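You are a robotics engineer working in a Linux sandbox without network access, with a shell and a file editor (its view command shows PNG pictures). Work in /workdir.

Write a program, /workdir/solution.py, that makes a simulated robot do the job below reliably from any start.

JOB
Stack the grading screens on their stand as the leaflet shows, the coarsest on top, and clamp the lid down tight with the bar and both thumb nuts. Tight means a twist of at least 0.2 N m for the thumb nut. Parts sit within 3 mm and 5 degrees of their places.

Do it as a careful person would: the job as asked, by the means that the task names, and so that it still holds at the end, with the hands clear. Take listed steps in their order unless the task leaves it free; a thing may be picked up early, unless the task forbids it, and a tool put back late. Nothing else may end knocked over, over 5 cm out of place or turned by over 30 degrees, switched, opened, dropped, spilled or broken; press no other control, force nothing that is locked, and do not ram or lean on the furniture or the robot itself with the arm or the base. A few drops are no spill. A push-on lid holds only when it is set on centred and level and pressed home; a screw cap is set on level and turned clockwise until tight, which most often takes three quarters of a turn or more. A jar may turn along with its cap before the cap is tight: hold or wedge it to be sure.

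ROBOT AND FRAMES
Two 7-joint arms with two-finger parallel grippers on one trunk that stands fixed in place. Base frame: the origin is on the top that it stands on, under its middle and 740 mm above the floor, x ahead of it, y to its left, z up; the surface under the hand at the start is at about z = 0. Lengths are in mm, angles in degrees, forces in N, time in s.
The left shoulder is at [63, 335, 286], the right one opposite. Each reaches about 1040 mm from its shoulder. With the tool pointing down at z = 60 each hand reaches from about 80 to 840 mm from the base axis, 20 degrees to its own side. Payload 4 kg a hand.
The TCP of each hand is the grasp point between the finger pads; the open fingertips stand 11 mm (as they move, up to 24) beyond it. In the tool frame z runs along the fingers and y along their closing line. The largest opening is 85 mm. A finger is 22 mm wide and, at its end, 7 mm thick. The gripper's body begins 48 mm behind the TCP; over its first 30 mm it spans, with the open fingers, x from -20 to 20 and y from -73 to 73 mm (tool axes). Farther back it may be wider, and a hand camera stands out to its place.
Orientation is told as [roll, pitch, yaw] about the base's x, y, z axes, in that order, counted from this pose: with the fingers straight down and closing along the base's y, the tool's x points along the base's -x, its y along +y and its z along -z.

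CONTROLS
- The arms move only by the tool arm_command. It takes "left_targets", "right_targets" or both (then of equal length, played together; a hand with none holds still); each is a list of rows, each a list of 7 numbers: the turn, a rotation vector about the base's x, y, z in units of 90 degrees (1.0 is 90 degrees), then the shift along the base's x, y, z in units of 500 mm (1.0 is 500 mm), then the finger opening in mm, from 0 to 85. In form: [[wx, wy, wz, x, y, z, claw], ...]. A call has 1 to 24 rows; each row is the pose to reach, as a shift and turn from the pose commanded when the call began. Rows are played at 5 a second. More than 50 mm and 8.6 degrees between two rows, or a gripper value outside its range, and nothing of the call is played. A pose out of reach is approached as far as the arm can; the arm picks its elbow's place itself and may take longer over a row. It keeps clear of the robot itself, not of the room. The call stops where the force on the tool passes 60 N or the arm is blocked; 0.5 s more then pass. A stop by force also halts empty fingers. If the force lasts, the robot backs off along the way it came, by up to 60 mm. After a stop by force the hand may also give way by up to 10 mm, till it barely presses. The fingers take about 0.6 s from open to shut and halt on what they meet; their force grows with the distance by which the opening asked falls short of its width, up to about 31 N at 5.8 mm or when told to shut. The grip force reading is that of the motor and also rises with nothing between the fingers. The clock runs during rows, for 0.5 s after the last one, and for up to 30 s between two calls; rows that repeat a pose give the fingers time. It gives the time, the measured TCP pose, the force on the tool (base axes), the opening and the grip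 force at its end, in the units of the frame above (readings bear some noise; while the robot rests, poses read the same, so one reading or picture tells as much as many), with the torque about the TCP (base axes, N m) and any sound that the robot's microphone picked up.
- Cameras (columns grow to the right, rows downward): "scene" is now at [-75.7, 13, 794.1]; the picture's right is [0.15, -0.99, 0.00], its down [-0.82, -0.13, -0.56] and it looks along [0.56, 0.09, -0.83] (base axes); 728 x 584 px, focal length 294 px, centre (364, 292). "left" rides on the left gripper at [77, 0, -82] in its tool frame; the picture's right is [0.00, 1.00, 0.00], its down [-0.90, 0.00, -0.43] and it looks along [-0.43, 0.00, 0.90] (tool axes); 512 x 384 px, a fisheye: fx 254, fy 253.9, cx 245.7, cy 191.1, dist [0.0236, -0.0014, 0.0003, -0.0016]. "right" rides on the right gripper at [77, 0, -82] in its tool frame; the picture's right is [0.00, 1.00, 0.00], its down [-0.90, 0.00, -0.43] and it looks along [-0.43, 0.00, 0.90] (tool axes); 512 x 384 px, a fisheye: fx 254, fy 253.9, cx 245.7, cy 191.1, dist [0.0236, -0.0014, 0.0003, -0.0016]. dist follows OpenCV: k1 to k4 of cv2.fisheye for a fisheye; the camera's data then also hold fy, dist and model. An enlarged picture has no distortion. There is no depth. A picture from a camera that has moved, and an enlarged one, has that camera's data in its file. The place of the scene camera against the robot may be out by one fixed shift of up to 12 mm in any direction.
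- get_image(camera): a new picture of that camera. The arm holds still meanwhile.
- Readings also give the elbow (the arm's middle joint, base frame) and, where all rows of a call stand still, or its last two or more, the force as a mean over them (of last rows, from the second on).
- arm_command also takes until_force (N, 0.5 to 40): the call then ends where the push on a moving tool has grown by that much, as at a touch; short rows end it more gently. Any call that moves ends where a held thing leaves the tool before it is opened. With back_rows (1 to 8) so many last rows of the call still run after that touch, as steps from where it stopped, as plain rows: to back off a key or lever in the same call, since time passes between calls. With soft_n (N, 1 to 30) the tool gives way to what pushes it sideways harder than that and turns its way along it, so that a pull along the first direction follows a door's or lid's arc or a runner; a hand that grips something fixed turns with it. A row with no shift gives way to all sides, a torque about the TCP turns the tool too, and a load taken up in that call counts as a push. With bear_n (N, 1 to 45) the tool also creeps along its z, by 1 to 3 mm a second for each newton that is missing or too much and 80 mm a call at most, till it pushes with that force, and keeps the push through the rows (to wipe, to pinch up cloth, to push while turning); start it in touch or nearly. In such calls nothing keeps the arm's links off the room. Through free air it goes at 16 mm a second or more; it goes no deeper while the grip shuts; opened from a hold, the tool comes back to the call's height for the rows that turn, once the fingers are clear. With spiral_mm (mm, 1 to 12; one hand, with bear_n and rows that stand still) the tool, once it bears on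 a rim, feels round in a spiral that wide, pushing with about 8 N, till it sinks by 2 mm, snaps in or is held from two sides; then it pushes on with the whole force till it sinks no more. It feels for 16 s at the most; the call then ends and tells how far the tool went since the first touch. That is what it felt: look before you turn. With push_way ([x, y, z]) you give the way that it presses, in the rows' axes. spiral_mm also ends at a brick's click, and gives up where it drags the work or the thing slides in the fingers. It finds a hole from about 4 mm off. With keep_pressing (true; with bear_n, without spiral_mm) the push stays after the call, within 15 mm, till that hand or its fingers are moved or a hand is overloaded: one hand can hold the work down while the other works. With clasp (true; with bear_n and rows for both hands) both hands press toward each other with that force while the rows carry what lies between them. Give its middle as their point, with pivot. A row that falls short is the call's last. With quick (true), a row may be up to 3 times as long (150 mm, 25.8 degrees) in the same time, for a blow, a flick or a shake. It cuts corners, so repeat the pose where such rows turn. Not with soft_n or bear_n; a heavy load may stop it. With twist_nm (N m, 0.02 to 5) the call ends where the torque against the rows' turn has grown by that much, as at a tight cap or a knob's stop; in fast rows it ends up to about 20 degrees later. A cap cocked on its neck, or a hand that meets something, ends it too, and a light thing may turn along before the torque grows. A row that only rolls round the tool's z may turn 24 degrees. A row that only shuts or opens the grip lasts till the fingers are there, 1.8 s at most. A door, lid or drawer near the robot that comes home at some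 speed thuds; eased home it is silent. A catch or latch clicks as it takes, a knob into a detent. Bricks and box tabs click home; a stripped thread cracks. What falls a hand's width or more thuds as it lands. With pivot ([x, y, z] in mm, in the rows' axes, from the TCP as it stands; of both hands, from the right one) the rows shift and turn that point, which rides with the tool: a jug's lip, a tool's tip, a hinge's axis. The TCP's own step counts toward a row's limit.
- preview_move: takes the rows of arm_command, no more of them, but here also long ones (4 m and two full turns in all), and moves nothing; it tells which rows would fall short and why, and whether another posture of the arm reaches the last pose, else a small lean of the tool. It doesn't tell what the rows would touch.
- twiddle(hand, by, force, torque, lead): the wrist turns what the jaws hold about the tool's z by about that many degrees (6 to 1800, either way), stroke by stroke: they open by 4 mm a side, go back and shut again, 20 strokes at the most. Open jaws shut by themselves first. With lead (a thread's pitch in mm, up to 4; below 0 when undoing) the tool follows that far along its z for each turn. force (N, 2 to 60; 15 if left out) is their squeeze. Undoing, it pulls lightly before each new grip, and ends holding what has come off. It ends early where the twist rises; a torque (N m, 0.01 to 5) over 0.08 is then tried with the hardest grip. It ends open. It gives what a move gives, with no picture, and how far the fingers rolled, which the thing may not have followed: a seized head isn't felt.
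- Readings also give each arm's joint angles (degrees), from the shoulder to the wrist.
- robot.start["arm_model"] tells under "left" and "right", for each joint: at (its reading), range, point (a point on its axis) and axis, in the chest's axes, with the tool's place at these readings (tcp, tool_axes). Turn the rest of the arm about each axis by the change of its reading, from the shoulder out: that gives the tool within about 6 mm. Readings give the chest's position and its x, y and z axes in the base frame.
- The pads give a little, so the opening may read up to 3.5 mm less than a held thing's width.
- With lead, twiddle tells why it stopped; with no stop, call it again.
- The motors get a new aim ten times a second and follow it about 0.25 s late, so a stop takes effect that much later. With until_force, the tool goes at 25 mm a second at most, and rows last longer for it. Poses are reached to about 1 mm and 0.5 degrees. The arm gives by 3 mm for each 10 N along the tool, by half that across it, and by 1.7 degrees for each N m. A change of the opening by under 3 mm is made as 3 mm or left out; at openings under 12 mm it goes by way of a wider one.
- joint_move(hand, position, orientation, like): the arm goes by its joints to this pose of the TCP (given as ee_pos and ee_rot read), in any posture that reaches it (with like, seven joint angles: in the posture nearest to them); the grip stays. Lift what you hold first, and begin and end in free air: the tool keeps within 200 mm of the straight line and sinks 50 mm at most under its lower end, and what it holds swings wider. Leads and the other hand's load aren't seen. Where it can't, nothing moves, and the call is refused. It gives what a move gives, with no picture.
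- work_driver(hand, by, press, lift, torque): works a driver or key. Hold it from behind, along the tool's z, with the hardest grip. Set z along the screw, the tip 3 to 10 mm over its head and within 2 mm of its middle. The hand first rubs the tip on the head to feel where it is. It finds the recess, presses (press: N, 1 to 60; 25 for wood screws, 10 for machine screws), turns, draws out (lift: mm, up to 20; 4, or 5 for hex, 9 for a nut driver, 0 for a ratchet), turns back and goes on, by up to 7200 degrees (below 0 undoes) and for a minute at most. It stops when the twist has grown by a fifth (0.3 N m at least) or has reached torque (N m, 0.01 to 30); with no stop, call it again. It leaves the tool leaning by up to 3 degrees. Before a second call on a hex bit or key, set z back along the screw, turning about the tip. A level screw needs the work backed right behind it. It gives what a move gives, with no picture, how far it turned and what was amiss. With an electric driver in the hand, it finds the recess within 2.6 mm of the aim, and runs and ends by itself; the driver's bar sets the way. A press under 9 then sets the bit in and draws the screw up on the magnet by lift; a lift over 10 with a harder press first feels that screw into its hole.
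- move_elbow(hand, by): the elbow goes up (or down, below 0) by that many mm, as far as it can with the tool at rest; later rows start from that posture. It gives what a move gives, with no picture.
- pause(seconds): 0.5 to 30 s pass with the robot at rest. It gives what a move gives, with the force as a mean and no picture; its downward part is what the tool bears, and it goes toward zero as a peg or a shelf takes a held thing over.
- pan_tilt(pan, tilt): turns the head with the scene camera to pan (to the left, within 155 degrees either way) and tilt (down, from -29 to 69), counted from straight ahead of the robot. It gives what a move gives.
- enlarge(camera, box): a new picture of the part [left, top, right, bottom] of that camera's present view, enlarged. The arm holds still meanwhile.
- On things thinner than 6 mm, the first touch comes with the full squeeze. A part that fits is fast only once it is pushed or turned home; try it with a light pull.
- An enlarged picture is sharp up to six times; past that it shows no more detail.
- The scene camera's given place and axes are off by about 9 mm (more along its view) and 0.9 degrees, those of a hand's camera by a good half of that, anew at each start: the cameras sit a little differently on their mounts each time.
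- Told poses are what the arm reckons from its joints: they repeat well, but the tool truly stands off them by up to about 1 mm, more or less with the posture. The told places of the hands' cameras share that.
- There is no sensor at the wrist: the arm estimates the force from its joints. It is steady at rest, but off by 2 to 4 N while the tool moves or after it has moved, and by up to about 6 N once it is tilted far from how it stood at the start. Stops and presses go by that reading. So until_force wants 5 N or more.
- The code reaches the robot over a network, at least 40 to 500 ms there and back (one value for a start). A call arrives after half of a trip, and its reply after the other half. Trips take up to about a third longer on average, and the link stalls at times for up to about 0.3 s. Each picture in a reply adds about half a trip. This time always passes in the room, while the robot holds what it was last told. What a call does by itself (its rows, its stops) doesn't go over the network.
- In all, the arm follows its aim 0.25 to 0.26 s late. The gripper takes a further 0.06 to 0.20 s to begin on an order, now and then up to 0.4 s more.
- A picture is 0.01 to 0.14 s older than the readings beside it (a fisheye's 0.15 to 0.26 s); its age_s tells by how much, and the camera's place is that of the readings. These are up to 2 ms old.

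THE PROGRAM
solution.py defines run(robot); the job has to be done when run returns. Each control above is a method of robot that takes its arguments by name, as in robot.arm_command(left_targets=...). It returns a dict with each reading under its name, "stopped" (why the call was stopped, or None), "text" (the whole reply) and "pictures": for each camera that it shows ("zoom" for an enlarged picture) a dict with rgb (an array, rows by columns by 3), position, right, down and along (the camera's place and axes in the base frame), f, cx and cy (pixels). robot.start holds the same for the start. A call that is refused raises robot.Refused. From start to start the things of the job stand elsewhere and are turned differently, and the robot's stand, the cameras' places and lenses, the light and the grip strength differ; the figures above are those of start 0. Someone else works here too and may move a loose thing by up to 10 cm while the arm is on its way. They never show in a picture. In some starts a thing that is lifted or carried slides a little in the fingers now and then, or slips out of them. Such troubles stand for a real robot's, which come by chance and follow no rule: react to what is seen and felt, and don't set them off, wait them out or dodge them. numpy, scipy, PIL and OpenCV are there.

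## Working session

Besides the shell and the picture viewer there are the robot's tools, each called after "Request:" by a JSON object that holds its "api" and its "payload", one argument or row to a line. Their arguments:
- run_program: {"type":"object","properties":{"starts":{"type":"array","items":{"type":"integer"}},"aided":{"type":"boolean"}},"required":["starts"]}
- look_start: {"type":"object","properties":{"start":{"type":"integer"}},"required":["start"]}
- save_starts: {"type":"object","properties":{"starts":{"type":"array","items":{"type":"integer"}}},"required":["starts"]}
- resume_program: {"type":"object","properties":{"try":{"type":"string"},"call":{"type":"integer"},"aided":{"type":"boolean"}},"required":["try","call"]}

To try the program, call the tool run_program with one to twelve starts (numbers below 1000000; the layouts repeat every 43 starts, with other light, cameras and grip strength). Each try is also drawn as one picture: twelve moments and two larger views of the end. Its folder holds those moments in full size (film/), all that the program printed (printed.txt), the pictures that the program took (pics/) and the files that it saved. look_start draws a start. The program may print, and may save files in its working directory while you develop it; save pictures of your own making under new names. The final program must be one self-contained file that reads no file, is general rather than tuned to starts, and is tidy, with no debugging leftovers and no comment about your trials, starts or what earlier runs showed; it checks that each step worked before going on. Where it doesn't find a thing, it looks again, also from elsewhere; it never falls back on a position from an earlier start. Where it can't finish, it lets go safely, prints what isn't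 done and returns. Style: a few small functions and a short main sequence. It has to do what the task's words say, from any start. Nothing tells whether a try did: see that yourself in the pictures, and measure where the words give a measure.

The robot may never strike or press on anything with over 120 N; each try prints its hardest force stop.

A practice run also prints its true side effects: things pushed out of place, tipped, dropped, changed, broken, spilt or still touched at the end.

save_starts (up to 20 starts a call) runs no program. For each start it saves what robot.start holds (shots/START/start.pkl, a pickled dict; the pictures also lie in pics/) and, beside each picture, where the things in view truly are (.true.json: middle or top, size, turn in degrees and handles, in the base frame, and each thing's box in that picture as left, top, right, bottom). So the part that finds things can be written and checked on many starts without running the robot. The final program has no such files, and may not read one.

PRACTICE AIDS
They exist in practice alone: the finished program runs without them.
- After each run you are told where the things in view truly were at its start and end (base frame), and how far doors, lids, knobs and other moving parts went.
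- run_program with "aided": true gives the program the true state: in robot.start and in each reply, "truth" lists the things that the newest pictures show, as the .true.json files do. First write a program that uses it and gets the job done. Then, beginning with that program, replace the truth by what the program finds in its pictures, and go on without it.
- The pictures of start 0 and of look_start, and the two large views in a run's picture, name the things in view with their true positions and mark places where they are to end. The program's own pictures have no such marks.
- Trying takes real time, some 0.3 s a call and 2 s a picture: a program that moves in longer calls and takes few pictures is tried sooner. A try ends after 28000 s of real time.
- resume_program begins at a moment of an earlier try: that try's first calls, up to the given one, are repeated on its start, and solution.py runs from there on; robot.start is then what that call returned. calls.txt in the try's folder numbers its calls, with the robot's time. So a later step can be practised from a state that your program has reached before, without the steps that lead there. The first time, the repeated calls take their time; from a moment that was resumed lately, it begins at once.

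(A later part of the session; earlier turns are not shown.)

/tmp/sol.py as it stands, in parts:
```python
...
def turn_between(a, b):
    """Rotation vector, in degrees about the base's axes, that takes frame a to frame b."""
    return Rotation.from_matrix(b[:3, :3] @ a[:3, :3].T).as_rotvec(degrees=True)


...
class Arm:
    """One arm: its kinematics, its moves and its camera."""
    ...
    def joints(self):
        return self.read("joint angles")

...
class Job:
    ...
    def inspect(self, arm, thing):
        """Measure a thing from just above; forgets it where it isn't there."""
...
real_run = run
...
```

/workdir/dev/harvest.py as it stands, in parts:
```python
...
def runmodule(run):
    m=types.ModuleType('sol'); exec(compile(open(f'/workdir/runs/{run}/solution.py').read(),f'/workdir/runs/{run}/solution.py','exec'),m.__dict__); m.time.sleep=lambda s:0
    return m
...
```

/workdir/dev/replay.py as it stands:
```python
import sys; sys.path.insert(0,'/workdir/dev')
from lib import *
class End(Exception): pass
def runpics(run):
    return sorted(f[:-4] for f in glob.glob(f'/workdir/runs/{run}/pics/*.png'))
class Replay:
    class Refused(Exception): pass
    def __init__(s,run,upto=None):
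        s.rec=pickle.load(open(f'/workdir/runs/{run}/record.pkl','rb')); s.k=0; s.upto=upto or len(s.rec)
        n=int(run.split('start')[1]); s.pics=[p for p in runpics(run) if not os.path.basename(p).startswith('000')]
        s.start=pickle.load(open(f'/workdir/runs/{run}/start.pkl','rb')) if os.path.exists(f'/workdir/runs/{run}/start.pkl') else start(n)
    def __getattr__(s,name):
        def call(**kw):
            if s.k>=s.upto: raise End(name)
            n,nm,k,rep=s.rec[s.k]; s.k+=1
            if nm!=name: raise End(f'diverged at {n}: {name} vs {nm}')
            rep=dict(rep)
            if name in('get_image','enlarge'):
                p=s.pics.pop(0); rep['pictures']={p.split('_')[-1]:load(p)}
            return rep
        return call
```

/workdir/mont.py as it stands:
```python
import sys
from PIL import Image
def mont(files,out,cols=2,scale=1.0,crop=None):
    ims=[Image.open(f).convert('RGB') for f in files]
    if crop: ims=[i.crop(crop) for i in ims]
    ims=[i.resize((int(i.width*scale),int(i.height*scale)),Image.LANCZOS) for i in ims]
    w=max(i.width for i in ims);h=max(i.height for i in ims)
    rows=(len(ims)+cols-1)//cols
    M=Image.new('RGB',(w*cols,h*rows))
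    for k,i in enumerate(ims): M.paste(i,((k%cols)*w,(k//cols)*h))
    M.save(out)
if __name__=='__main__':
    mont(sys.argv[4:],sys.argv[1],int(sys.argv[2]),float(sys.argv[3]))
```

View /tmp/m.png

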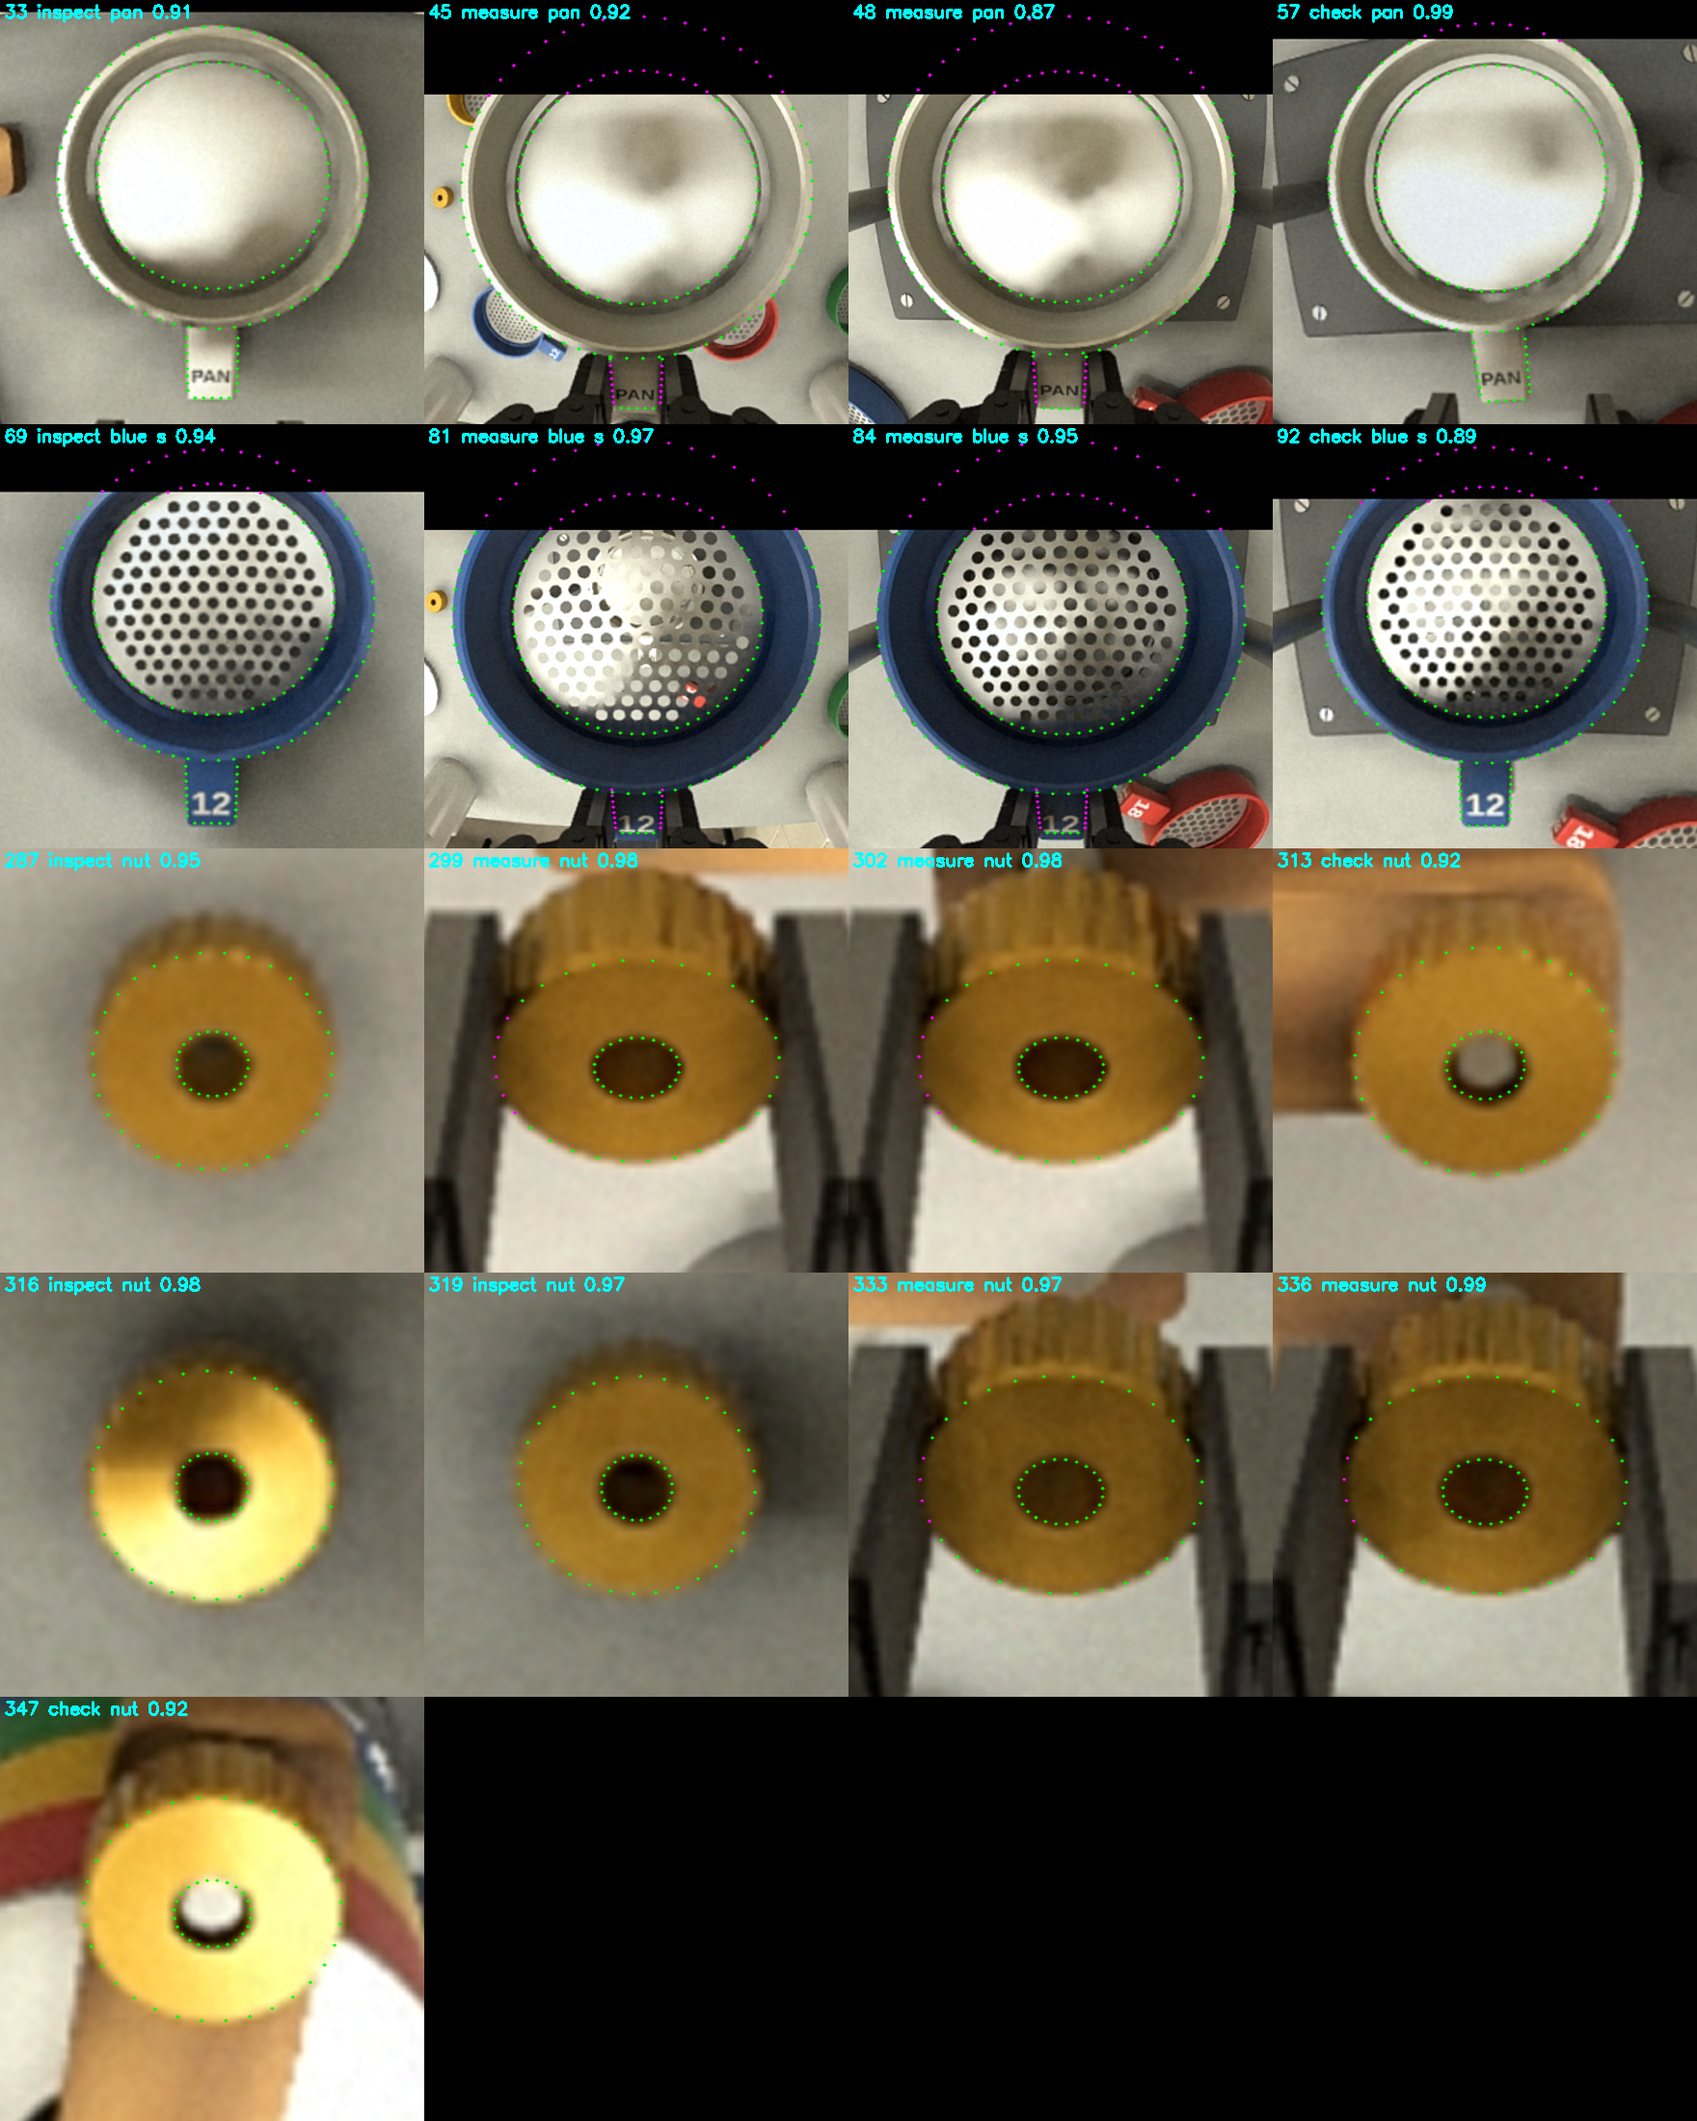

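```bash
cd /workdir; ls runs/008_start0/pics runs/009_start0/pics runs/010_start0/pics | grep -v json | tr '\n' ' '; cat dev/e7.py; cat runs/009_start0/printed.txt | cut -c1-220 | tail -30; cat runs/010_start0/printed.txt | cut -c1-220| head -20; ls runs/013_start0/pics | grep png | tr '\n' ' '
```

```text
runs/008_start0/pics: 108_left.png  runs/009_start0/pics: 106_left.png 116_left.png 120_left.png 124_left.png 131_left.png 134_left.png 137_left.png 140_left.png 143_left.png 145_left.png 149_left.png 151_left.png 154_left.png  runs/010_start0/pics: 132_left.png 138_left.png 143_left.png 146_left.png 149_left.png 152_left.png 159_left.png 163_left.png 165_left.png 168_left.png 171_left.png 174_left.png 177_left.png def run(robot):
    L=Arm(robot,'left'); R=Arm(robot,'right')
    L.kin=Kin(MODEL,'left'); R.kin=Kin(MODEL,'right')
    S=np.array([347,-8.6,0]); a=L
    n='clamp bar'; o=[0,0,92]
    a.go([505,-43,120],o,claw=0); a.go([505,-43,45],o); a.go([475,-43,45],o,step=5); a.go([475,-43,110],o)
    r=snap(a,names=[n]); t=[t for t in r['truth'] if t['name']==n][0]
    o=[0,0,t['yaw']%180]; g=tcp(up(t['centre'],3),o,23)
    a.go(up(g,110),o,claw=50);  a.go(g,o); a.show('at'); a.go(a.pos,claw=0,hold=3); a.show('grip'); zg=a.pos[2]
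    a.go(up(g,250),o); snap(a,names=[n])
    o=[0,0,90]; jm(a,up(S,250),o)
    a.go(up(S,zg+200),o); snap(a,names=[n])
    a.go(up(S,zg+164),o,step=2,until_force=7); a.show(f'down {a.pos[2]-zg:.1f}'); snap(a,names=[n])
    a.go(a.pos,claw=45,hold=2); a.go(up(S,260),o); snap(a,names=[n])
    n='thumb nut'; o=[0,0,180]; g=tcp([354,248,3],o,23)
    jm(a,up(g,250),o); a.go(up(g,110),o,claw=50);  a.go(g,o); a.show('at');  a.go(a.pos,claw=0,hold=3); a.show('grip'); zg=a.pos[2]
    a.go(up(g,250),o); snap(a,names=[n])
    p=S+[0,74,0]
    jm(a,up(p,250),o); a.go(up(p,zg+202),o); a.go(up(p,zg+200),o); a.show('above'); snap(a,names=[n])
    a.go(up(p,zg+184),o,step=1,until_force=6); a.show(f'down {a.pos[2]-zg:.1f}'); snap(a,names=[n])
    for k in range(4):
        a.last=robot.twiddle(hand='left',by=720,force=15,torque=0.35,lead=1.25); a.show('tw'); print('\n'.join(l for l in a.last['text'].split('\n') if not l.startswith(('left_','right_','chest','head'))));snap(a,names=[n])
lift t 202.5 [248.9 339.9 140. ] [-0.2 16.2 30.1] F [-0.8 -1.1 -0.5] T [ 0.24 -0.17 -0.1 ] w 44.1 30.6 q [-25.4  13.3 -15.9 132.7  -2.9  49.6 161.4] None
None []
lift t 204.1 [248.5 339.8 250.1] [-0.3 15.7 30.1] F [-0.2 -0.8  0.1] T [ 0.23 -0.14  0.02] w 44.1 30.6 q [-27.4  -0.4 -15.4 120.6  -5.4  74.7 164. ] None
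None []
   TRUTH screen lid [244.0, 337.0, 226.0] -162.0 0 [214.0, 239.0]
jm want [ 60.  15.   0. 102.  17.  56. -68.] 0.0000 dt 13.2 t 217.3 [341.3  -9.  250. ] [  -0.1   15.9 -180. ] F [ 1.3  0.7 -1.3] T [0.02 0.19 0.06] w 44.1 30.6 q [ 57.3  15.6  -3.2 101.6  17.8  56.1 -69.5] None
   TRUTH screen lid [346.0, -8.0, 170.0] -12.0 0 [158.0, 182.0]
STOP stopped in row 9 (left hand): the force on the tool changed by as much as was asked; the commanded pose now lies on the row's line, as far along as the tool got
down 146.1 t 221.9 [341.8  -8.7 181.8] [   0.    16.  -179.9] F [ 1.2 -0.8  1.1] T [0.12 0.26 0.26] w 44.1 30.9 q [ 59.8  20.8   0.2 108.7  19.9  44.1 -73.3] stopped in row 9 (left hand): the force on the tool changed by
   TRUTH screen lid [348.0, -9.0, 158.0] -12.0 0 [146.0, 170.0]
jm want [42. 37.  0. 64.  0. 79. 46.] 0.0000 dt 7.2 t 232.2 [479.2 -45.1 250.3] [-0.2 -0.1 92.2] F [ 0.4 -1.9  2.2] T [0.1  0.07 0.07] w 60.0 0.0 q [41.1 37.1 -1.4 64.2  1.1 78.6 45.4] None
at t 235.1 [479.1 -45.4  26.8] [-0.1 -0.2 92.3] F [ 0.2 -0.4  1.1] T [ 0.08  0.09 -0.06] w 50.0 0.1 q [41.3 51.6 -0.9 80.5  1.2 47.9 45.1] None
grip t 237.3 [478.7 -45.4  26.4] [-0.1 -0.1 92.2] F [ 0.8 -0.5  1.9] T [ 0.15  0.18 -0.13] w 27.9 30.9 q [41.3 51.6 -1.  80.6  1.2 47.9 45.1] None
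STOP stopped in row 4 (left hand): the held thing left the tool; the commanded pose is now the measured one
   TRUTH clamp bar [479.0, -43.0, 14.0] 93.0 90 [0.0, 28.0]
jm want [50. 21.  0. 91.  0. 68. 40.] 0.0001 dt 2.4 t 241.5 [346.6  -8.9 250.7] [-0.1  0.  90.3] F [ 0.7 -0.3  0.9] T [ 0.19  0.02 -0.13] w 0.0 25.0 q [48.4 21.3 -1.8 90.8  0.8 67.9 39.4] None
   TRUTH clamp bar [479.0, -43.0, 14.0] 93.0 90 [0.0, 28.0]
STOP stopped in row 18 (left hand): the force on the tool changed by as much as was asked; the commanded pose now lies on the row's line, as far along as the tool got
down 167.5 t 247.8 [347.6  -8.7 193.9] [ 0.  -0.1 89.8] F [-0.5 -1.5  2.2] T [ 0.2  -0.08  0.18] w 0.0 25.2 q [47.9 24.9 -2.3 96.6  1.2 58.6 39.6] stopped in row 18 (left hand): the force on the tool changed by as much a
   TRUTH clamp bar [479.0, -43.0, 14.0] 93.0 90 [0.0, 28.0]
   TRUTH clamp bar [479.0, -43.0, 14.0] 93.0 90 [0.0, 28.0]
jm want [ 15.   4.   0. 114.   0.  62. -15.] 0.0000 dt 4.4 t 255.9 [354.  248.4 250.7] [  0.2   0.2 179.8] F [ 0.1 -0.9  0.9] T [ 0.16 -0.14 -0.01] w 44.8 0.0 q [ 20.4   3.3   5.5 114.3  -0.5  62.2 -14.5] None
at t 259.3 [354.5 248.   26. ] [  -0.1   -0.2 -179.9] F [ 0.8 -1.1  1.2] T [0.18 0.12 0.01] w 49.6 0.1 q [ 15.1  32.8  -0.3 132.6   0.7  14.9 -16.1] None
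grip t 261.9 [354.9 248.2  26. ] [ -0.1   0.  179.8] F [ 0.8 -1.3  1.4] T [0.1  0.12 0.03] w 27.6 30.6 q [ 15.3  32.7  -0.2 132.7   0.9  14.6 -16. ] None
   TRUTH thumb nut [353.0, 248.0, 231.0] 70.0 0 [224.0, 238.0]
   TRUTH thumb nut [442.0, -401.0, 7.0] 24.0 0 [0.0, 14.0]
jm want [ 42.  15.   0. 101.   0.  65. -42.] 0.0000 dt 3.0 t 266.7 [346.5  65.2 249.9] [   0.    -0.1 -179.8] F [ 1.  -0.7  1. ] T [ 0.15  0.18 -0.03] w 27.6 30.6 q [ 41.5  14.6  -1.3 100.5   0.3  64.9 -43.1] None
above t 269.3 [346.8  64.5 225.9] [  0.   -0.1 179.7] F [ 0.9 -0.8  1.1] T [0.25 0.12 0.12] w 27.6 30.7 q [ 41.4  16.2  -1.5 103.2   0.4  60.7 -42.7] None
   TRUTH thumb nut [346.0, 65.0, 207.0] 69.0 0 [200.0, 214.0]
   TRUTH thumb nut [442.0, -401.0, 7.0] 24.0 0 [0.0, 14.0]
   TRUTH clamp bar [457.0, -36.0, 7.0] 80.0 180 [0.0, 14.0]
at t 248.9 [458.9 -36.2  27.6] [ 0.5 -0.2 80.3] F [ 4.3 -1.3  3.6] T [0.24 0.49 0.08] w 50.4 1.0 q [39.6 49.9 -4.8 84.9  5.  45.9 53.5] None
grip t 250.9 [457.7 -36.1  27. ] [ 0.2 -0.2 80. ] F [ 4.5 -2.5  4. ] T [0.54 0.51 0.09] w 27.9 30.6 q [39.8 49.8 -4.8 85.4  5.2 45.3 53.4] None
   TRUTH clamp bar [456.0, -36.0, 230.0] 80.0 179 [222.0, 237.0]
jm want [50. 21.  0. 91.  0. 68. 40.] 0.0001 dt 2.5 t 255.4 [346.1  -8.4 250. ] [-0.2  0.1 89.9] F [ 1.2 -1.4  0.7] T [0.33 0.11 0.02] w 27.9 30.9 q [47.6 21.1 -3.  91.2  1.2 67.5 39.3] None
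   TRUTH clamp bar [348.0, -9.0, 207.0] 90.0 180 [200.0, 214.0]
STOP stopped in row 5 (left hand): the force on the tool changed by as much as was asked; the commanded pose now lies on the row's line, as far along as the tool got
down 195.9 t 258.9 [347.7  -8.5 222.9] [ 0.4 -0.3 89.9] F [-0.3 -0.2  0.6] T [ 0.12 -0.05  0.11] w 27.9 30.9 q [47.2 23.3 -3.2 93.3  1.3 63.9 39.4] stopped in row 5 (left hand): the force on the tool changed by as much a
   TRUTH clamp bar [348.0, -8.0, 203.0] 90.0 180 [196.0, 210.0]
   TRUTH clamp bar [346.0, -10.0, 177.0] 90.0 180 [170.0, 184.0]
jm want [ 15.   4.   0. 114.   0.  62. -15.] 0.0000 dt 4.3 t 266.6 [354.  248.4 249.4] [  0.2   0.2 179.9] F [ 1.2 -0.6  1.2] T [0.24 0.1  0.05] w 45.2 0.1 q [ 20.7   3.3   5.8 114.5  -0.5  61.9 -14.6] None
at t 269.5 [354.  247.9  26.6] [  -0.4   -0.1 -179.7] F [ 1.2 -0.8  1.1] T [0.12 0.15 0.1 ] w 50.4 0.0 q [ 16.1  32.6   0.5 132.7   0.4  14.9 -16.4] None
grip t 271.6 [354.1 247.7  25.8] [  -0.4    0.  -179.7] F [ 1.7 -1.1  1. ] T [0.09 0.21 0.11] w 27.6 30.4 q [ 16.2  32.7   0.5 132.8   0.4  14.6 -16.4] None
   TRUTH thumb nut [354.0, 249.0, 232.0] 69.0 1 [225.0, 239.0]
   TRUTH thumb nut [442.0, -401.0, 7.0] 24.0 0 [0.0, 14.0]
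jm want [ 42.  15.   0. 101.   0.  65. -42.] 0.0000 dt 2.9 t 276.3 [346.8  65.  249.5] [  0.1  -0.2 179.7] F [ 0.5 -0.3  1.2] T [ 0.09  0.21 -0.01] w 27.6 30.4 q [ 41.4  14.7  -1.2 100.5   0.1  64.9 -42.3] None
above t 278.4 [347.5  64.7 224.8] [ -0.3  -0.2 179.9] F [ 0.4 -0.4  0.6] T [0.06 0.05 0.17] w 27.6 31.2 q [ 41.5  16.6  -1.3 103.    0.5  60.8 -42.9] None
   TRUTH thumb nut [347.0, 65.0, 206.0] 69.0 0 [199.0, 213.0]
   TRUTH thumb nut [442.0, -401.0, 7.0] 24.0 0 [0.0, 14.0]
STOP stopped in row 12 (left hand): the force on the tool changed by as much as was asked; the commanded pose now lies on the row's line, as far along as the tool got
000_left.png 000_right.png 000_scene.png 005_left.png 008_left.png 011_left.png 014_left.png 016_left.png 019_left.png 027_right.png 030_right.png 033_right.png 035_right.png 038_right.png 040_right.png 047_right.png 062_right.png 066_right.png 077_right.png 082_right.png 085_scene.png 087_right.png 091_right.png 104_right.png 108_right.png 117_right.png 126_left.png 140_scene.png 143_left.png 156_scene.png 159_left.png 173_left.png 176_left.png 185_left.png 190_left.png 203_left.png 207_left.png 215_left.png 220_left.png 233_left.png 236_left.png 244_left.png 251_right.png 264_right.png 267_right.png 275_right.png 281_left.png 300_left.png 313_left.png 316_left.png 324_left.png 329_left.png 341_left.png 344_left.png 359_left.png 362_right.png 365_right.png 379_right.png 383_right.png 397_right.png 
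```

```bash
cd /workdir; python mont.py /tmp/m.png 3 1 runs/009_start0/pics/131_left.png runs/009_start0/pics/134_left.png runs/009_start0/pics/137_left.png runs/009_start0/pics/140_left.png runs/013_start0/pics/082_right.png runs/013_start0/pics/087_right.png
```

```text
(no output)
```

View /tmp/m.png

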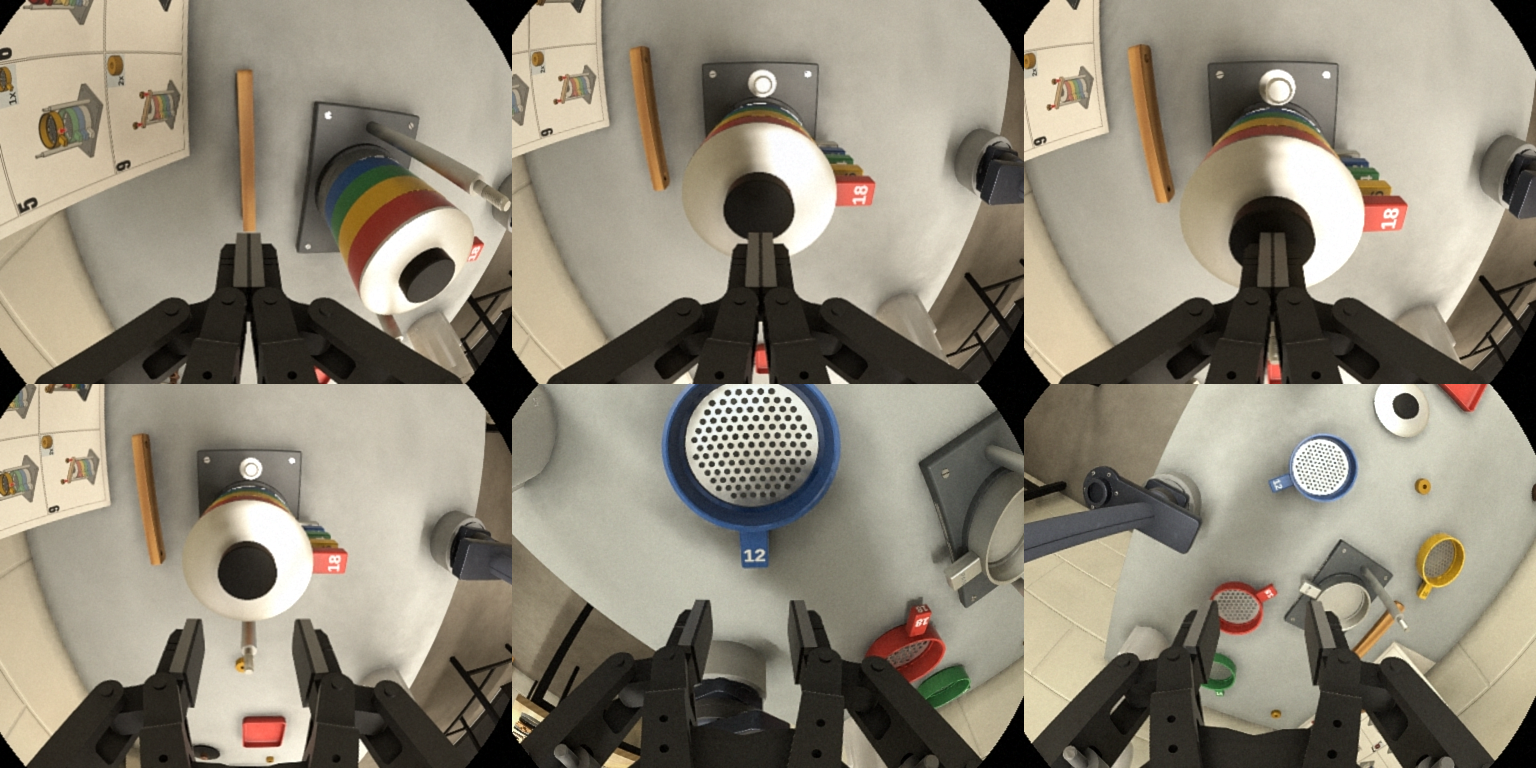

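```bash
cd /workdir; cat > /tmp/t.py <<'E'
import sys; sys.path.insert(0,'/workdir/dev')
from harvest import *
m=runmodule('013_start0'); m.log=lambda *a:0; R=Replay('013_start0')
real=m.Arm.slide
def slide(self,goal,step=20,**o):
    b=self.hand; r=real(self,goal,step,**o); a=self.hand
    print(R.k,inspect.currentframe().f_back.f_code.co_name[:7].ljust(7),self.side[0],'ask',(goal-b)[:3,3],m.turn_between(b,goal),'left',(goal-a)[:3,3],m.turn_between(a,goal),'STOP' if r else '', self.joints[[2]])
    return r
m.Arm.slide=slide
np.set_printoptions(precision=1,formatter={'float':lambda v:'%5.1f'%v})
m.real_run(R)
E
python /tmp/t.py | sed -n '1,18p;100,175p'
```

```text
34 take    r ask [ -3.9  -1.5   1.0] [  0.0  -0.1   0.1] left [ -0.7   0.3  -0.9] [ -0.1  -0.0   0.1]  [  0.4]
35 take    r ask [ -0.7   0.3 -72.9] [ -0.1  -0.0   0.1] left [ -0.0  -0.1  -0.1] [  0.0  -0.1   0.1]  [  0.3]
36 settle  r ask [ -0.0  -0.1  -0.1] [  0.0  -0.1   0.1] left [ -0.1  -0.1  -0.4] [ -0.1  -0.1   0.1]  [  0.3]
37 settle  r ask [ -0.1  -0.1  -0.4] [ -0.1  -0.1   0.1] left [  0.9  -0.0   0.7] [  0.2   0.3   0.1]  [  0.9]
38 settle  r ask [  0.9  -0.0   0.7] [  0.2   0.3   0.1] left [ -0.4  -0.5   0.2] [  0.2   0.3   0.1]  [  0.8]
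39 settle  r ask [ -0.4  -0.5   0.2] [  0.2   0.3   0.1] left [ -0.6   0.7  -0.4] [ -0.2  -0.2   0.1]  [  0.0]
40 take    r ask [ -0.6   0.7  -8.4] [ -0.2  -0.2   0.1] left [  0.3  -0.3   0.1] [ -0.2  -0.3  -0.4]  [ -0.1]
42 take    r ask [  0.0   0.0  80.0] [  0.0   0.0   0.0] left [ -0.5  -0.3  -0.5] [ -0.1  -0.1  -0.1]  [  0.0]
46 set_on  r ask [  0.0  -0.4   0.1] [ -0.2   1.0   0.0] left [ -0.2   0.1   0.4] [  0.4   0.4   0.1]  [ -1.4]
47 set_on  r ask [ -0.2   0.1 -196.8] [  0.4   0.4   0.1] left [  0.3   0.3  -0.1] [ -0.1   0.2   0.1]  [ -1.6]
49 settle  r ask [ -1.2  -0.4  -6.8] [ -0.1  -2.6   0.2] left [ -0.2   0.2  -0.7] [ -0.1  -0.0  -0.2]  [  0.8]
50 settle  r ask [ -0.2   0.2  -0.7] [ -0.1  -0.0  -0.2] left [ -0.1   0.4  -0.4] [ -0.0  -0.1  -0.3]  [  0.8]
51 settle  r ask [ -0.1   0.4  -0.4] [ -0.0  -0.1  -0.3] left [  0.3  -0.5   0.1] [ -0.0  -0.2   0.2]  [  0.8]
52 settle  r ask [  0.3  -0.5   0.1] [ -0.0  -0.2   0.2] left [ -1.0   0.0   0.2] [ -0.1   0.2   0.3]  [  1.1]
53 set_on  r ask [ -1.0   0.0 -10.8] [ -0.1   0.2   0.3] left [  0.0  -0.1  -4.3] [  0.4   0.2  -0.3] STOP [  1.4]
56 set_on  r ask [  0.0   0.0  60.0] [  0.0   0.0   0.0] left [  3.7   6.8   4.6] [  0.6  -1.1   1.2]  [  2.3]
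70 take    r ask [ -1.9  -1.0   0.3] [  0.1  -0.1  -0.4] left [  0.2  -0.7  -0.1] [  0.1  -0.1   0.0]  [ -1.0]
71 take    r ask [  0.2  -0.7 -72.1] [  0.1  -0.1   0.0] left [  0.1   0.7   0.6] [  0.2  -0.1   0.0]  [ -1.4]
219 settle  r ask [ -0.6  -0.6   0.3] [  0.1  -0.1   0.0] left [  0.2   0.1   0.6] [  0.1  -0.1   0.0]  [  0.7]
220 settle  r ask [  0.2   0.1   0.6] [  0.1  -0.1   0.0] left [  0.2   0.3  -0.5] [ -0.4  -0.1   0.0]  [  0.6]
221 take    r ask [  0.2   0.3  -8.5] [ -0.4  -0.1   0.0] left [ -0.3  -0.5  -0.1] [  0.1  -0.1   0.0]  [  0.8]
223 take    r ask [  0.0   0.0  80.0] [  0.0   0.0   0.0] left [  0.2   0.0   0.2] [ -0.1   0.1  -0.0]  [  1.4]
227 set_on  r ask [ -0.4  -0.9  -0.2] [  0.5  -0.0   0.2] left [  0.2   0.1   0.1] [ -0.4   0.3  -0.2]  [ -1.1]
228 set_on  r ask [  0.2   0.1 -67.2] [ -0.4   0.3  -0.2] left [  0.4  -0.1   0.4] [ -0.2   0.1  -0.2]  [ -1.2]
230 settle  r ask [ -0.1   0.2  -3.0] [  0.2  -0.2  -0.2] left [ -0.2   0.1  -0.1] [  0.6  -0.4   0.3]  [ -1.0]
231 settle  r ask [ -0.2   0.1  -0.1] [  0.6  -0.4   0.3] left [ -0.2   0.1   0.1] [  0.0   0.0  -0.2]  [ -1.2]
232 settle  r ask [ -0.2   0.1   0.1] [  0.0   0.0  -0.2] left [ -0.1   0.2   0.3] [  0.0   0.0  -0.2]  [ -1.2]
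233 settle  r ask [ -0.1   0.2   0.3] [  0.0   0.0  -0.2] left [ -0.2  -0.7  -0.5] [  0.0   0.0   0.3]  [ -1.1]
234 set_on  r ask [ -0.2  -0.7 -11.5] [  0.0   0.0   0.3] left [  0.0   0.3  -1.7] [  0.1  -0.2  -0.0]  [ -1.1]
236 set_on  r ask [  0.0   0.0  60.0] [  0.0   0.0   0.0] left [  0.4   0.4   1.6] [ -0.7   0.4   0.0]  [ -1.2]
243 take    l ask [ -0.5   0.3   0.7] [  0.0  -0.1   0.8] left [ -0.5   0.2  -0.9] [  0.0  -0.1  -0.1]  [  2.4]
244 take    l ask [ -0.5   0.2 -72.9] [  0.0  -0.1  -0.1] left [  0.4   0.5   1.1] [ -0.1   0.3  -0.1]  [  3.0]
245 settle  l ask [  0.4   0.5   1.1] [ -0.1   0.3  -0.1] left [ -0.4  -0.2  -0.7] [  0.0  -0.2  -0.1]  [  1.1]
246 settle  l ask [ -0.4  -0.2  -0.7] [  0.0  -0.2  -0.1] left [  0.4  -0.5   0.4] [  0.0  -0.2  -0.1]  [  1.1]
247 settle  l ask [  0.4  -0.5   0.4] [  0.0  -0.2  -0.1] left [ -0.7   0.5  -1.0] [ -0.1   0.4  -0.1]  [  1.5]
248 settle  l ask [ -0.7   0.5  -1.0] [ -0.1   0.4  -0.1] left [  0.5  -0.0   0.1] [  0.0  -0.2   0.4]  [  1.0]
249 take    l ask [  0.5  -0.0  -7.9] [  0.0  -0.2   0.4] left [  0.4  -0.3   0.3] [  0.0  -0.2  -0.1]  [  1.2]
251 take    l ask [  0.0   0.0  80.0] [  0.0   0.0   0.0] left [ -0.5   0.1   0.4] [  0.0   0.0   0.0]  [  1.8]
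255 shift   l ask [  0.0   0.4 -80.6] [  0.0   0.2  -0.2] left [ -0.3  -0.2  -0.7] [ -0.1  -0.0   0.2]  [ -2.5]
257 shift   l ask [  0.0   0.0  80.0] [  0.0   0.0   0.0] left [  0.3  -0.6   0.0] [  0.1   0.1   0.0]  [ -2.0]
261 take    l ask [  1.4   2.9  -0.0] [ -0.1  -0.2  -0.1] left [  0.1   0.5   0.1] [ -0.2  -0.1  -0.1]  [ -2.5]
262 take    l ask [  0.1   0.5 -71.9] [ -0.2  -0.1  -0.1] left [  0.3  -0.4   0.4] [  0.4   0.0  -0.1]  [ -3.0]
263 settle  l ask [  0.3  -0.4   0.4] [  0.4   0.0  -0.1] left [ -0.0  -0.4  -0.1] [ -0.2   0.5  -0.1]  [ -2.4]
264 settle  l ask [ -0.0  -0.4  -0.1] [ -0.2   0.5  -0.1] left [  0.2   0.7  -0.1] [ -0.1  -0.0   0.4]  [ -2.8]
265 settle  l ask [  0.2   0.7  -0.1] [ -0.1  -0.0   0.4] left [  0.6  -0.1   0.1] [  0.4   0.0  -0.1]  [ -3.0]
266 settle  l ask [  0.6  -0.1   0.1] [  0.4   0.0  -0.1] left [ -1.0   0.1  -0.5] [ -0.1  -0.0  -0.1]  [ -2.7]
267 take    l ask [ -1.0   0.1  -8.5] [ -0.1  -0.0  -0.1] left [  0.7  -0.1  -0.1] [ -0.1  -0.0  -0.1]  [ -2.1]
269 take    l ask [  0.0   0.0  80.0] [  0.0   0.0   0.0] left [ -0.1  -0.3  -0.2] [  0.0   0.0   0.0]  [ -3.2]
273 set_on  l ask [ -1.1  -2.4   4.8] [  0.2   0.0   0.0] left [  0.4  -0.5  -0.6] [ -0.2   0.0   0.0]  [  0.2]
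274 set_on  l ask [  0.4  -0.5 -24.1] [ -0.2   0.0   0.0] left [ -0.0   0.0   1.3] [  0.2   0.0   0.0]  [  0.2]
276 settle  l ask [ -0.3  -0.3  -2.2] [  0.3  -0.0  -0.0] left [ -0.3   1.0  -0.4] [ -0.3  -0.1  -0.0]  [  0.2]
277 settle  l ask [ -0.3   1.0  -0.4] [ -0.3  -0.1  -0.0] left [  0.1  -1.3  -0.1] [  0.3  -0.0  -0.0]  [  0.2]
278 settle  l ask [  0.1  -1.3  -0.1] [  0.3  -0.0  -0.0] left [ -0.4   0.5   0.1] [ -0.2  -0.1  -0.0]  [  0.3]
279 settle  l ask [ -0.4   0.5   0.1] [ -0.2  -0.1  -0.0] left [ -0.3   0.5   0.1] [ -0.2  -0.1  -0.0]  [  0.2]
280 set_on  l ask [ -0.3   0.5 -30.9] [ -0.2  -0.1  -0.0] left [  0.4  -0.3  -2.7] [  0.1   0.2  -0.1]  [  0.4]
282 set_on  l ask [  0.0   0.0  60.0] [  0.0   0.0   0.0] left [  0.8   0.3   2.4] [  0.1   0.2   0.1]  [  0.6]
288 take    l ask [  1.9  -0.7  -0.3] [ -0.1  -0.1   0.2] left [ -0.4   1.0   0.1] [  0.0  -0.0  -0.3]  [  1.2]
289 take    l ask [ -0.4   1.0 -71.9] [  0.0  -0.0  -0.3] left [  0.0  -0.4   0.5] [  0.0  -0.0   0.3]  [  1.1]
290 settle  l ask [  0.0  -0.4   0.5] [  0.0  -0.0   0.3] left [  0.0  -0.6  -0.7] [  0.0  -0.0  -0.3]  [  1.2]
291 settle  l ask [  0.0  -0.6  -0.7] [  0.0  -0.0  -0.3] left [ -0.1   0.6   0.5] [  0.0  -0.0   0.3]  [  1.2]
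292 settle  l ask [ -0.1   0.6   0.5] [  0.0  -0.0   0.3] left [  0.0  -0.5  -0.3] [  0.0  -0.0  -0.3]  [  1.3]
293 settle  l ask [  0.0  -0.5  -0.3] [  0.0  -0.0  -0.3] left [  0.1  -0.2   0.1] [  0.0  -0.0   0.3]  [  1.2]
294 take    l ask [  0.1  -0.2  -7.9] [  0.0  -0.0   0.3] left [  0.5   0.8   0.2] [  0.0  -0.0  -0.2]  [  1.3]
296 take    l ask [  0.0   0.0  80.0] [  0.0   0.0   0.0] left [  0.0  -0.3  -0.2] [  0.0   0.0   0.0]  [  1.5]
300 set_on  l ask [  1.2  -1.3   0.8] [ -0.0   2.8   0.1] left [  0.2   0.2  -0.4] [ -0.0  -0.2  -0.3]  [ -1.5]
301 set_on  l ask [  0.2   0.2 -23.8] [ -0.0  -0.2  -0.3] left [  0.5  -0.8   0.6] [ -0.0  -0.2   0.2]  [ -1.6]
303 settle  l ask [  0.8  -0.7  -2.2] [ -0.1  -0.5   0.2] left [ -0.4   1.1   0.1] [ -0.2   0.4  -0.3]  [ -1.5]
304 settle  l ask [ -0.4   1.1   0.1] [ -0.2   0.4  -0.3] left [  0.2  -0.6  -0.5] [  0.4  -0.1   0.2]  [ -1.7]
305 settle  l ask [  0.2  -0.6  -0.5] [  0.4  -0.1   0.2] left [  0.1  -0.4   0.0] [ -0.2  -0.2   0.2]  [ -1.6]
306 settle  l ask [  0.1  -0.4   0.0] [ -0.2  -0.2   0.2] left [ -0.0   0.7   0.1] [ -0.2  -0.2  -0.3]  [ -1.6]
307 set_on  l ask [ -0.0   0.7  -8.9] [ -0.2  -0.2  -0.3] left [  0.8  -0.2  -1.0] [  0.2   0.2  -0.2]  [ -1.6]
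312 tighten l ask [  0.0   0.0  40.0] [  0.0   0.0   0.0] left [ -0.3   0.1  -0.9] [ -0.0   0.0  -0.1]  [-68.7]
320 take    r ask [ -0.6  -0.2   0.3] [  0.1  -0.1  -0.1] left [  0.3  -0.2   0.3] [  0.1  -0.1   0.0]  [ -1.6]
321 take    r ask [  0.3  -0.2 -71.7] [  0.1  -0.1   0.0] left [  0.4  -0.3   0.0] [ -0.0   0.2   0.0]  [ -1.4]
322 settle  r ask [  0.4  -0.3   0.0] [ -0.0   0.2   0.0] left [ -0.4   0.9  -0.7] [  0.1  -0.2   0.0]  [ -1.2]
323 settle  r ask [ -0.4   0.9  -0.7] [  0.1  -0.2   0.0] left [ -0.2  -0.3  -0.4] [  0.1  -0.2   0.0]  [ -1.2]
324 settle  r ask [ -0.2  -0.3  -0.4] [  0.1  -0.2   0.0] left [  0.2   0.0   0.6] [ -0.5   0.2  -0.0]  [ -2.0]
325 settle  r ask [  0.2   0.0   0.6] [ -0.5   0.2  -0.0] left [ -0.0  -0.1  -0.3] [  0.0   0.4   0.0]  [ -1.4]
326 take    r ask [ -0.0  -0.1  -8.3] [  0.0   0.4   0.0] left [  0.3   0.2   0.4] [  0.1  -0.2   0.0]  [ -1.1]
328 take    r ask [  0.0   0.0  80.0] [  0.0   0.0   0.0] left [ -0.6  -0.4  -0.4] [  0.0   0.0   0.0]  [ -0.3]
334 set_on  r ask [  1.3  -0.8   0.5] [ -0.1   1.9  -0.2] left [ -0.5  -0.1   0.2] [  0.2   0.1   0.1]  [ -0.7]
335 set_on  r ask [ -0.5  -0.1 -23.2] [  0.2   0.1   0.1] left [  0.7  -0.4   0.3] [ -0.2  -0.1   0.1]  [ -0.8]
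337 settle  r ask [  0.2  -0.3  -3.6] [ -0.2   0.1   0.1] left [ -0.1   0.6  -0.5] [ -0.2   0.1   0.1]  [ -0.8]
338 settle  r ask [ -0.1   0.6  -0.5] [ -0.2   0.1   0.1] left [  0.3  -0.4   0.9] [  0.4  -0.3   0.1]  [ -0.8]
339 settle  r ask [  0.3  -0.4   0.9] [  0.4  -0.3   0.1] left [ -0.2   0.1  -0.7] [ -0.3   0.2   0.1]  [ -0.8]
340 settle  r ask [ -0.2   0.1  -0.7] [ -0.3   0.2   0.1] left [ -0.1   0.1  -0.3] [ -0.2  -0.4  -0.4]  [ -0.9]
341 set_on  r ask [ -0.1   0.1  -9.3] [ -0.2  -0.4  -0.4] left [  0.2  -0.5  -1.7] [  0.1   0.1  -0.0]  [ -0.9]
346 tighten r ask [  0.0   0.0  40.0] [  0.0   0.0   0.0] left [  0.3   0.0  -0.8] [ -0.0   0.1   0.1]  [ 61.0]
348 run     l ask [  0.0   0.0   0.0] [  0.0   0.0   0.0] left [  0.3  -0.2   0.5] [ -0.0   0.1  -0.0]  [ -0.8]
349 run     r ask [  0.0   0.0  48.3] [  0.0   0.0   0.0] left [ -0.2   0.0   0.2] [ -0.0   0.0  -0.1]  [ 62.1]
```

```bash
cd /workdir; cat > /tmp/t.py <<'E'
import sys; sys.path.insert(0,'/workdir/dev')
from harvest import *
m=runmodule('013_start0'); m.log=lambda *a:0; R=Replay('013_start0')
real=m.Arm.slide; rs=m.Arm.swing; E=[];J=[]
def swing(self,goal,joints):
    rs(self,goal,joints); self.c=[goal.copy(),self.hand]; J.append(np.r_[(self.hand-goal)[:3,3],m.turn_between(goal,self.hand)])
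def slide(self,goal,step=20,**o):
    b=self.hand; r=real(self,goal,step,**o); a=self.hand
    if r or self.c is None or abs(self.joints[2])>30: self.c=None; return r
    row=[]
    for c in self.c:
        c[:3,3]+=(goal-b)[:3,3]; c[:3,:3]=goal[:3,:3]@b[:3,:3].T@c[:3,:3]; row.append(np.r_[(a-c)[:3,3],m.turn_between(c,a)])
    E.append(row+[np.r_[(a-goal)[:3,3],m.turn_between(goal,a)]])
    return r
m.Arm.slide=slide; m.Arm.swing=swing
m.real_run(R)
E=np.array(E); print(len(E)); print('mean',E.mean(0)); print('std',E.std(0)); print('max',np.abs(E).max(0)); print('joint',np.mean(J,0),np.std(J,0),np.abs(J).max(0))
E
python /tmp/t.py
```

```text
164
mean [[-0.01  0.03  0.38  0.02  0.01  0.02]
 [-0.02  0.03  0.54  0.01 -0.05  0.06]
 [-0.02  0.02  0.07  0.02 -0.01  0.01]]
std [[0.34 0.34 4.74 0.16 0.18 0.14]
 [0.43 0.48 4.76 0.18 0.22 0.2 ]
 [0.43 0.46 0.65 0.2  0.2  0.17]]
max [[ 1.07  0.8  60.48  0.39  0.58  0.33]
 [ 1.37  1.04 60.9   0.62  0.82  0.52]
 [ 1.33  1.29  2.66  0.69  0.61  0.44]]
joint [-0.02 -0.03  0.02 -0.02  0.01 -0.01] [0.3  0.32 0.45 0.12 0.13 0.14] [0.67 0.79 1.04 0.33 0.3  0.31]
```

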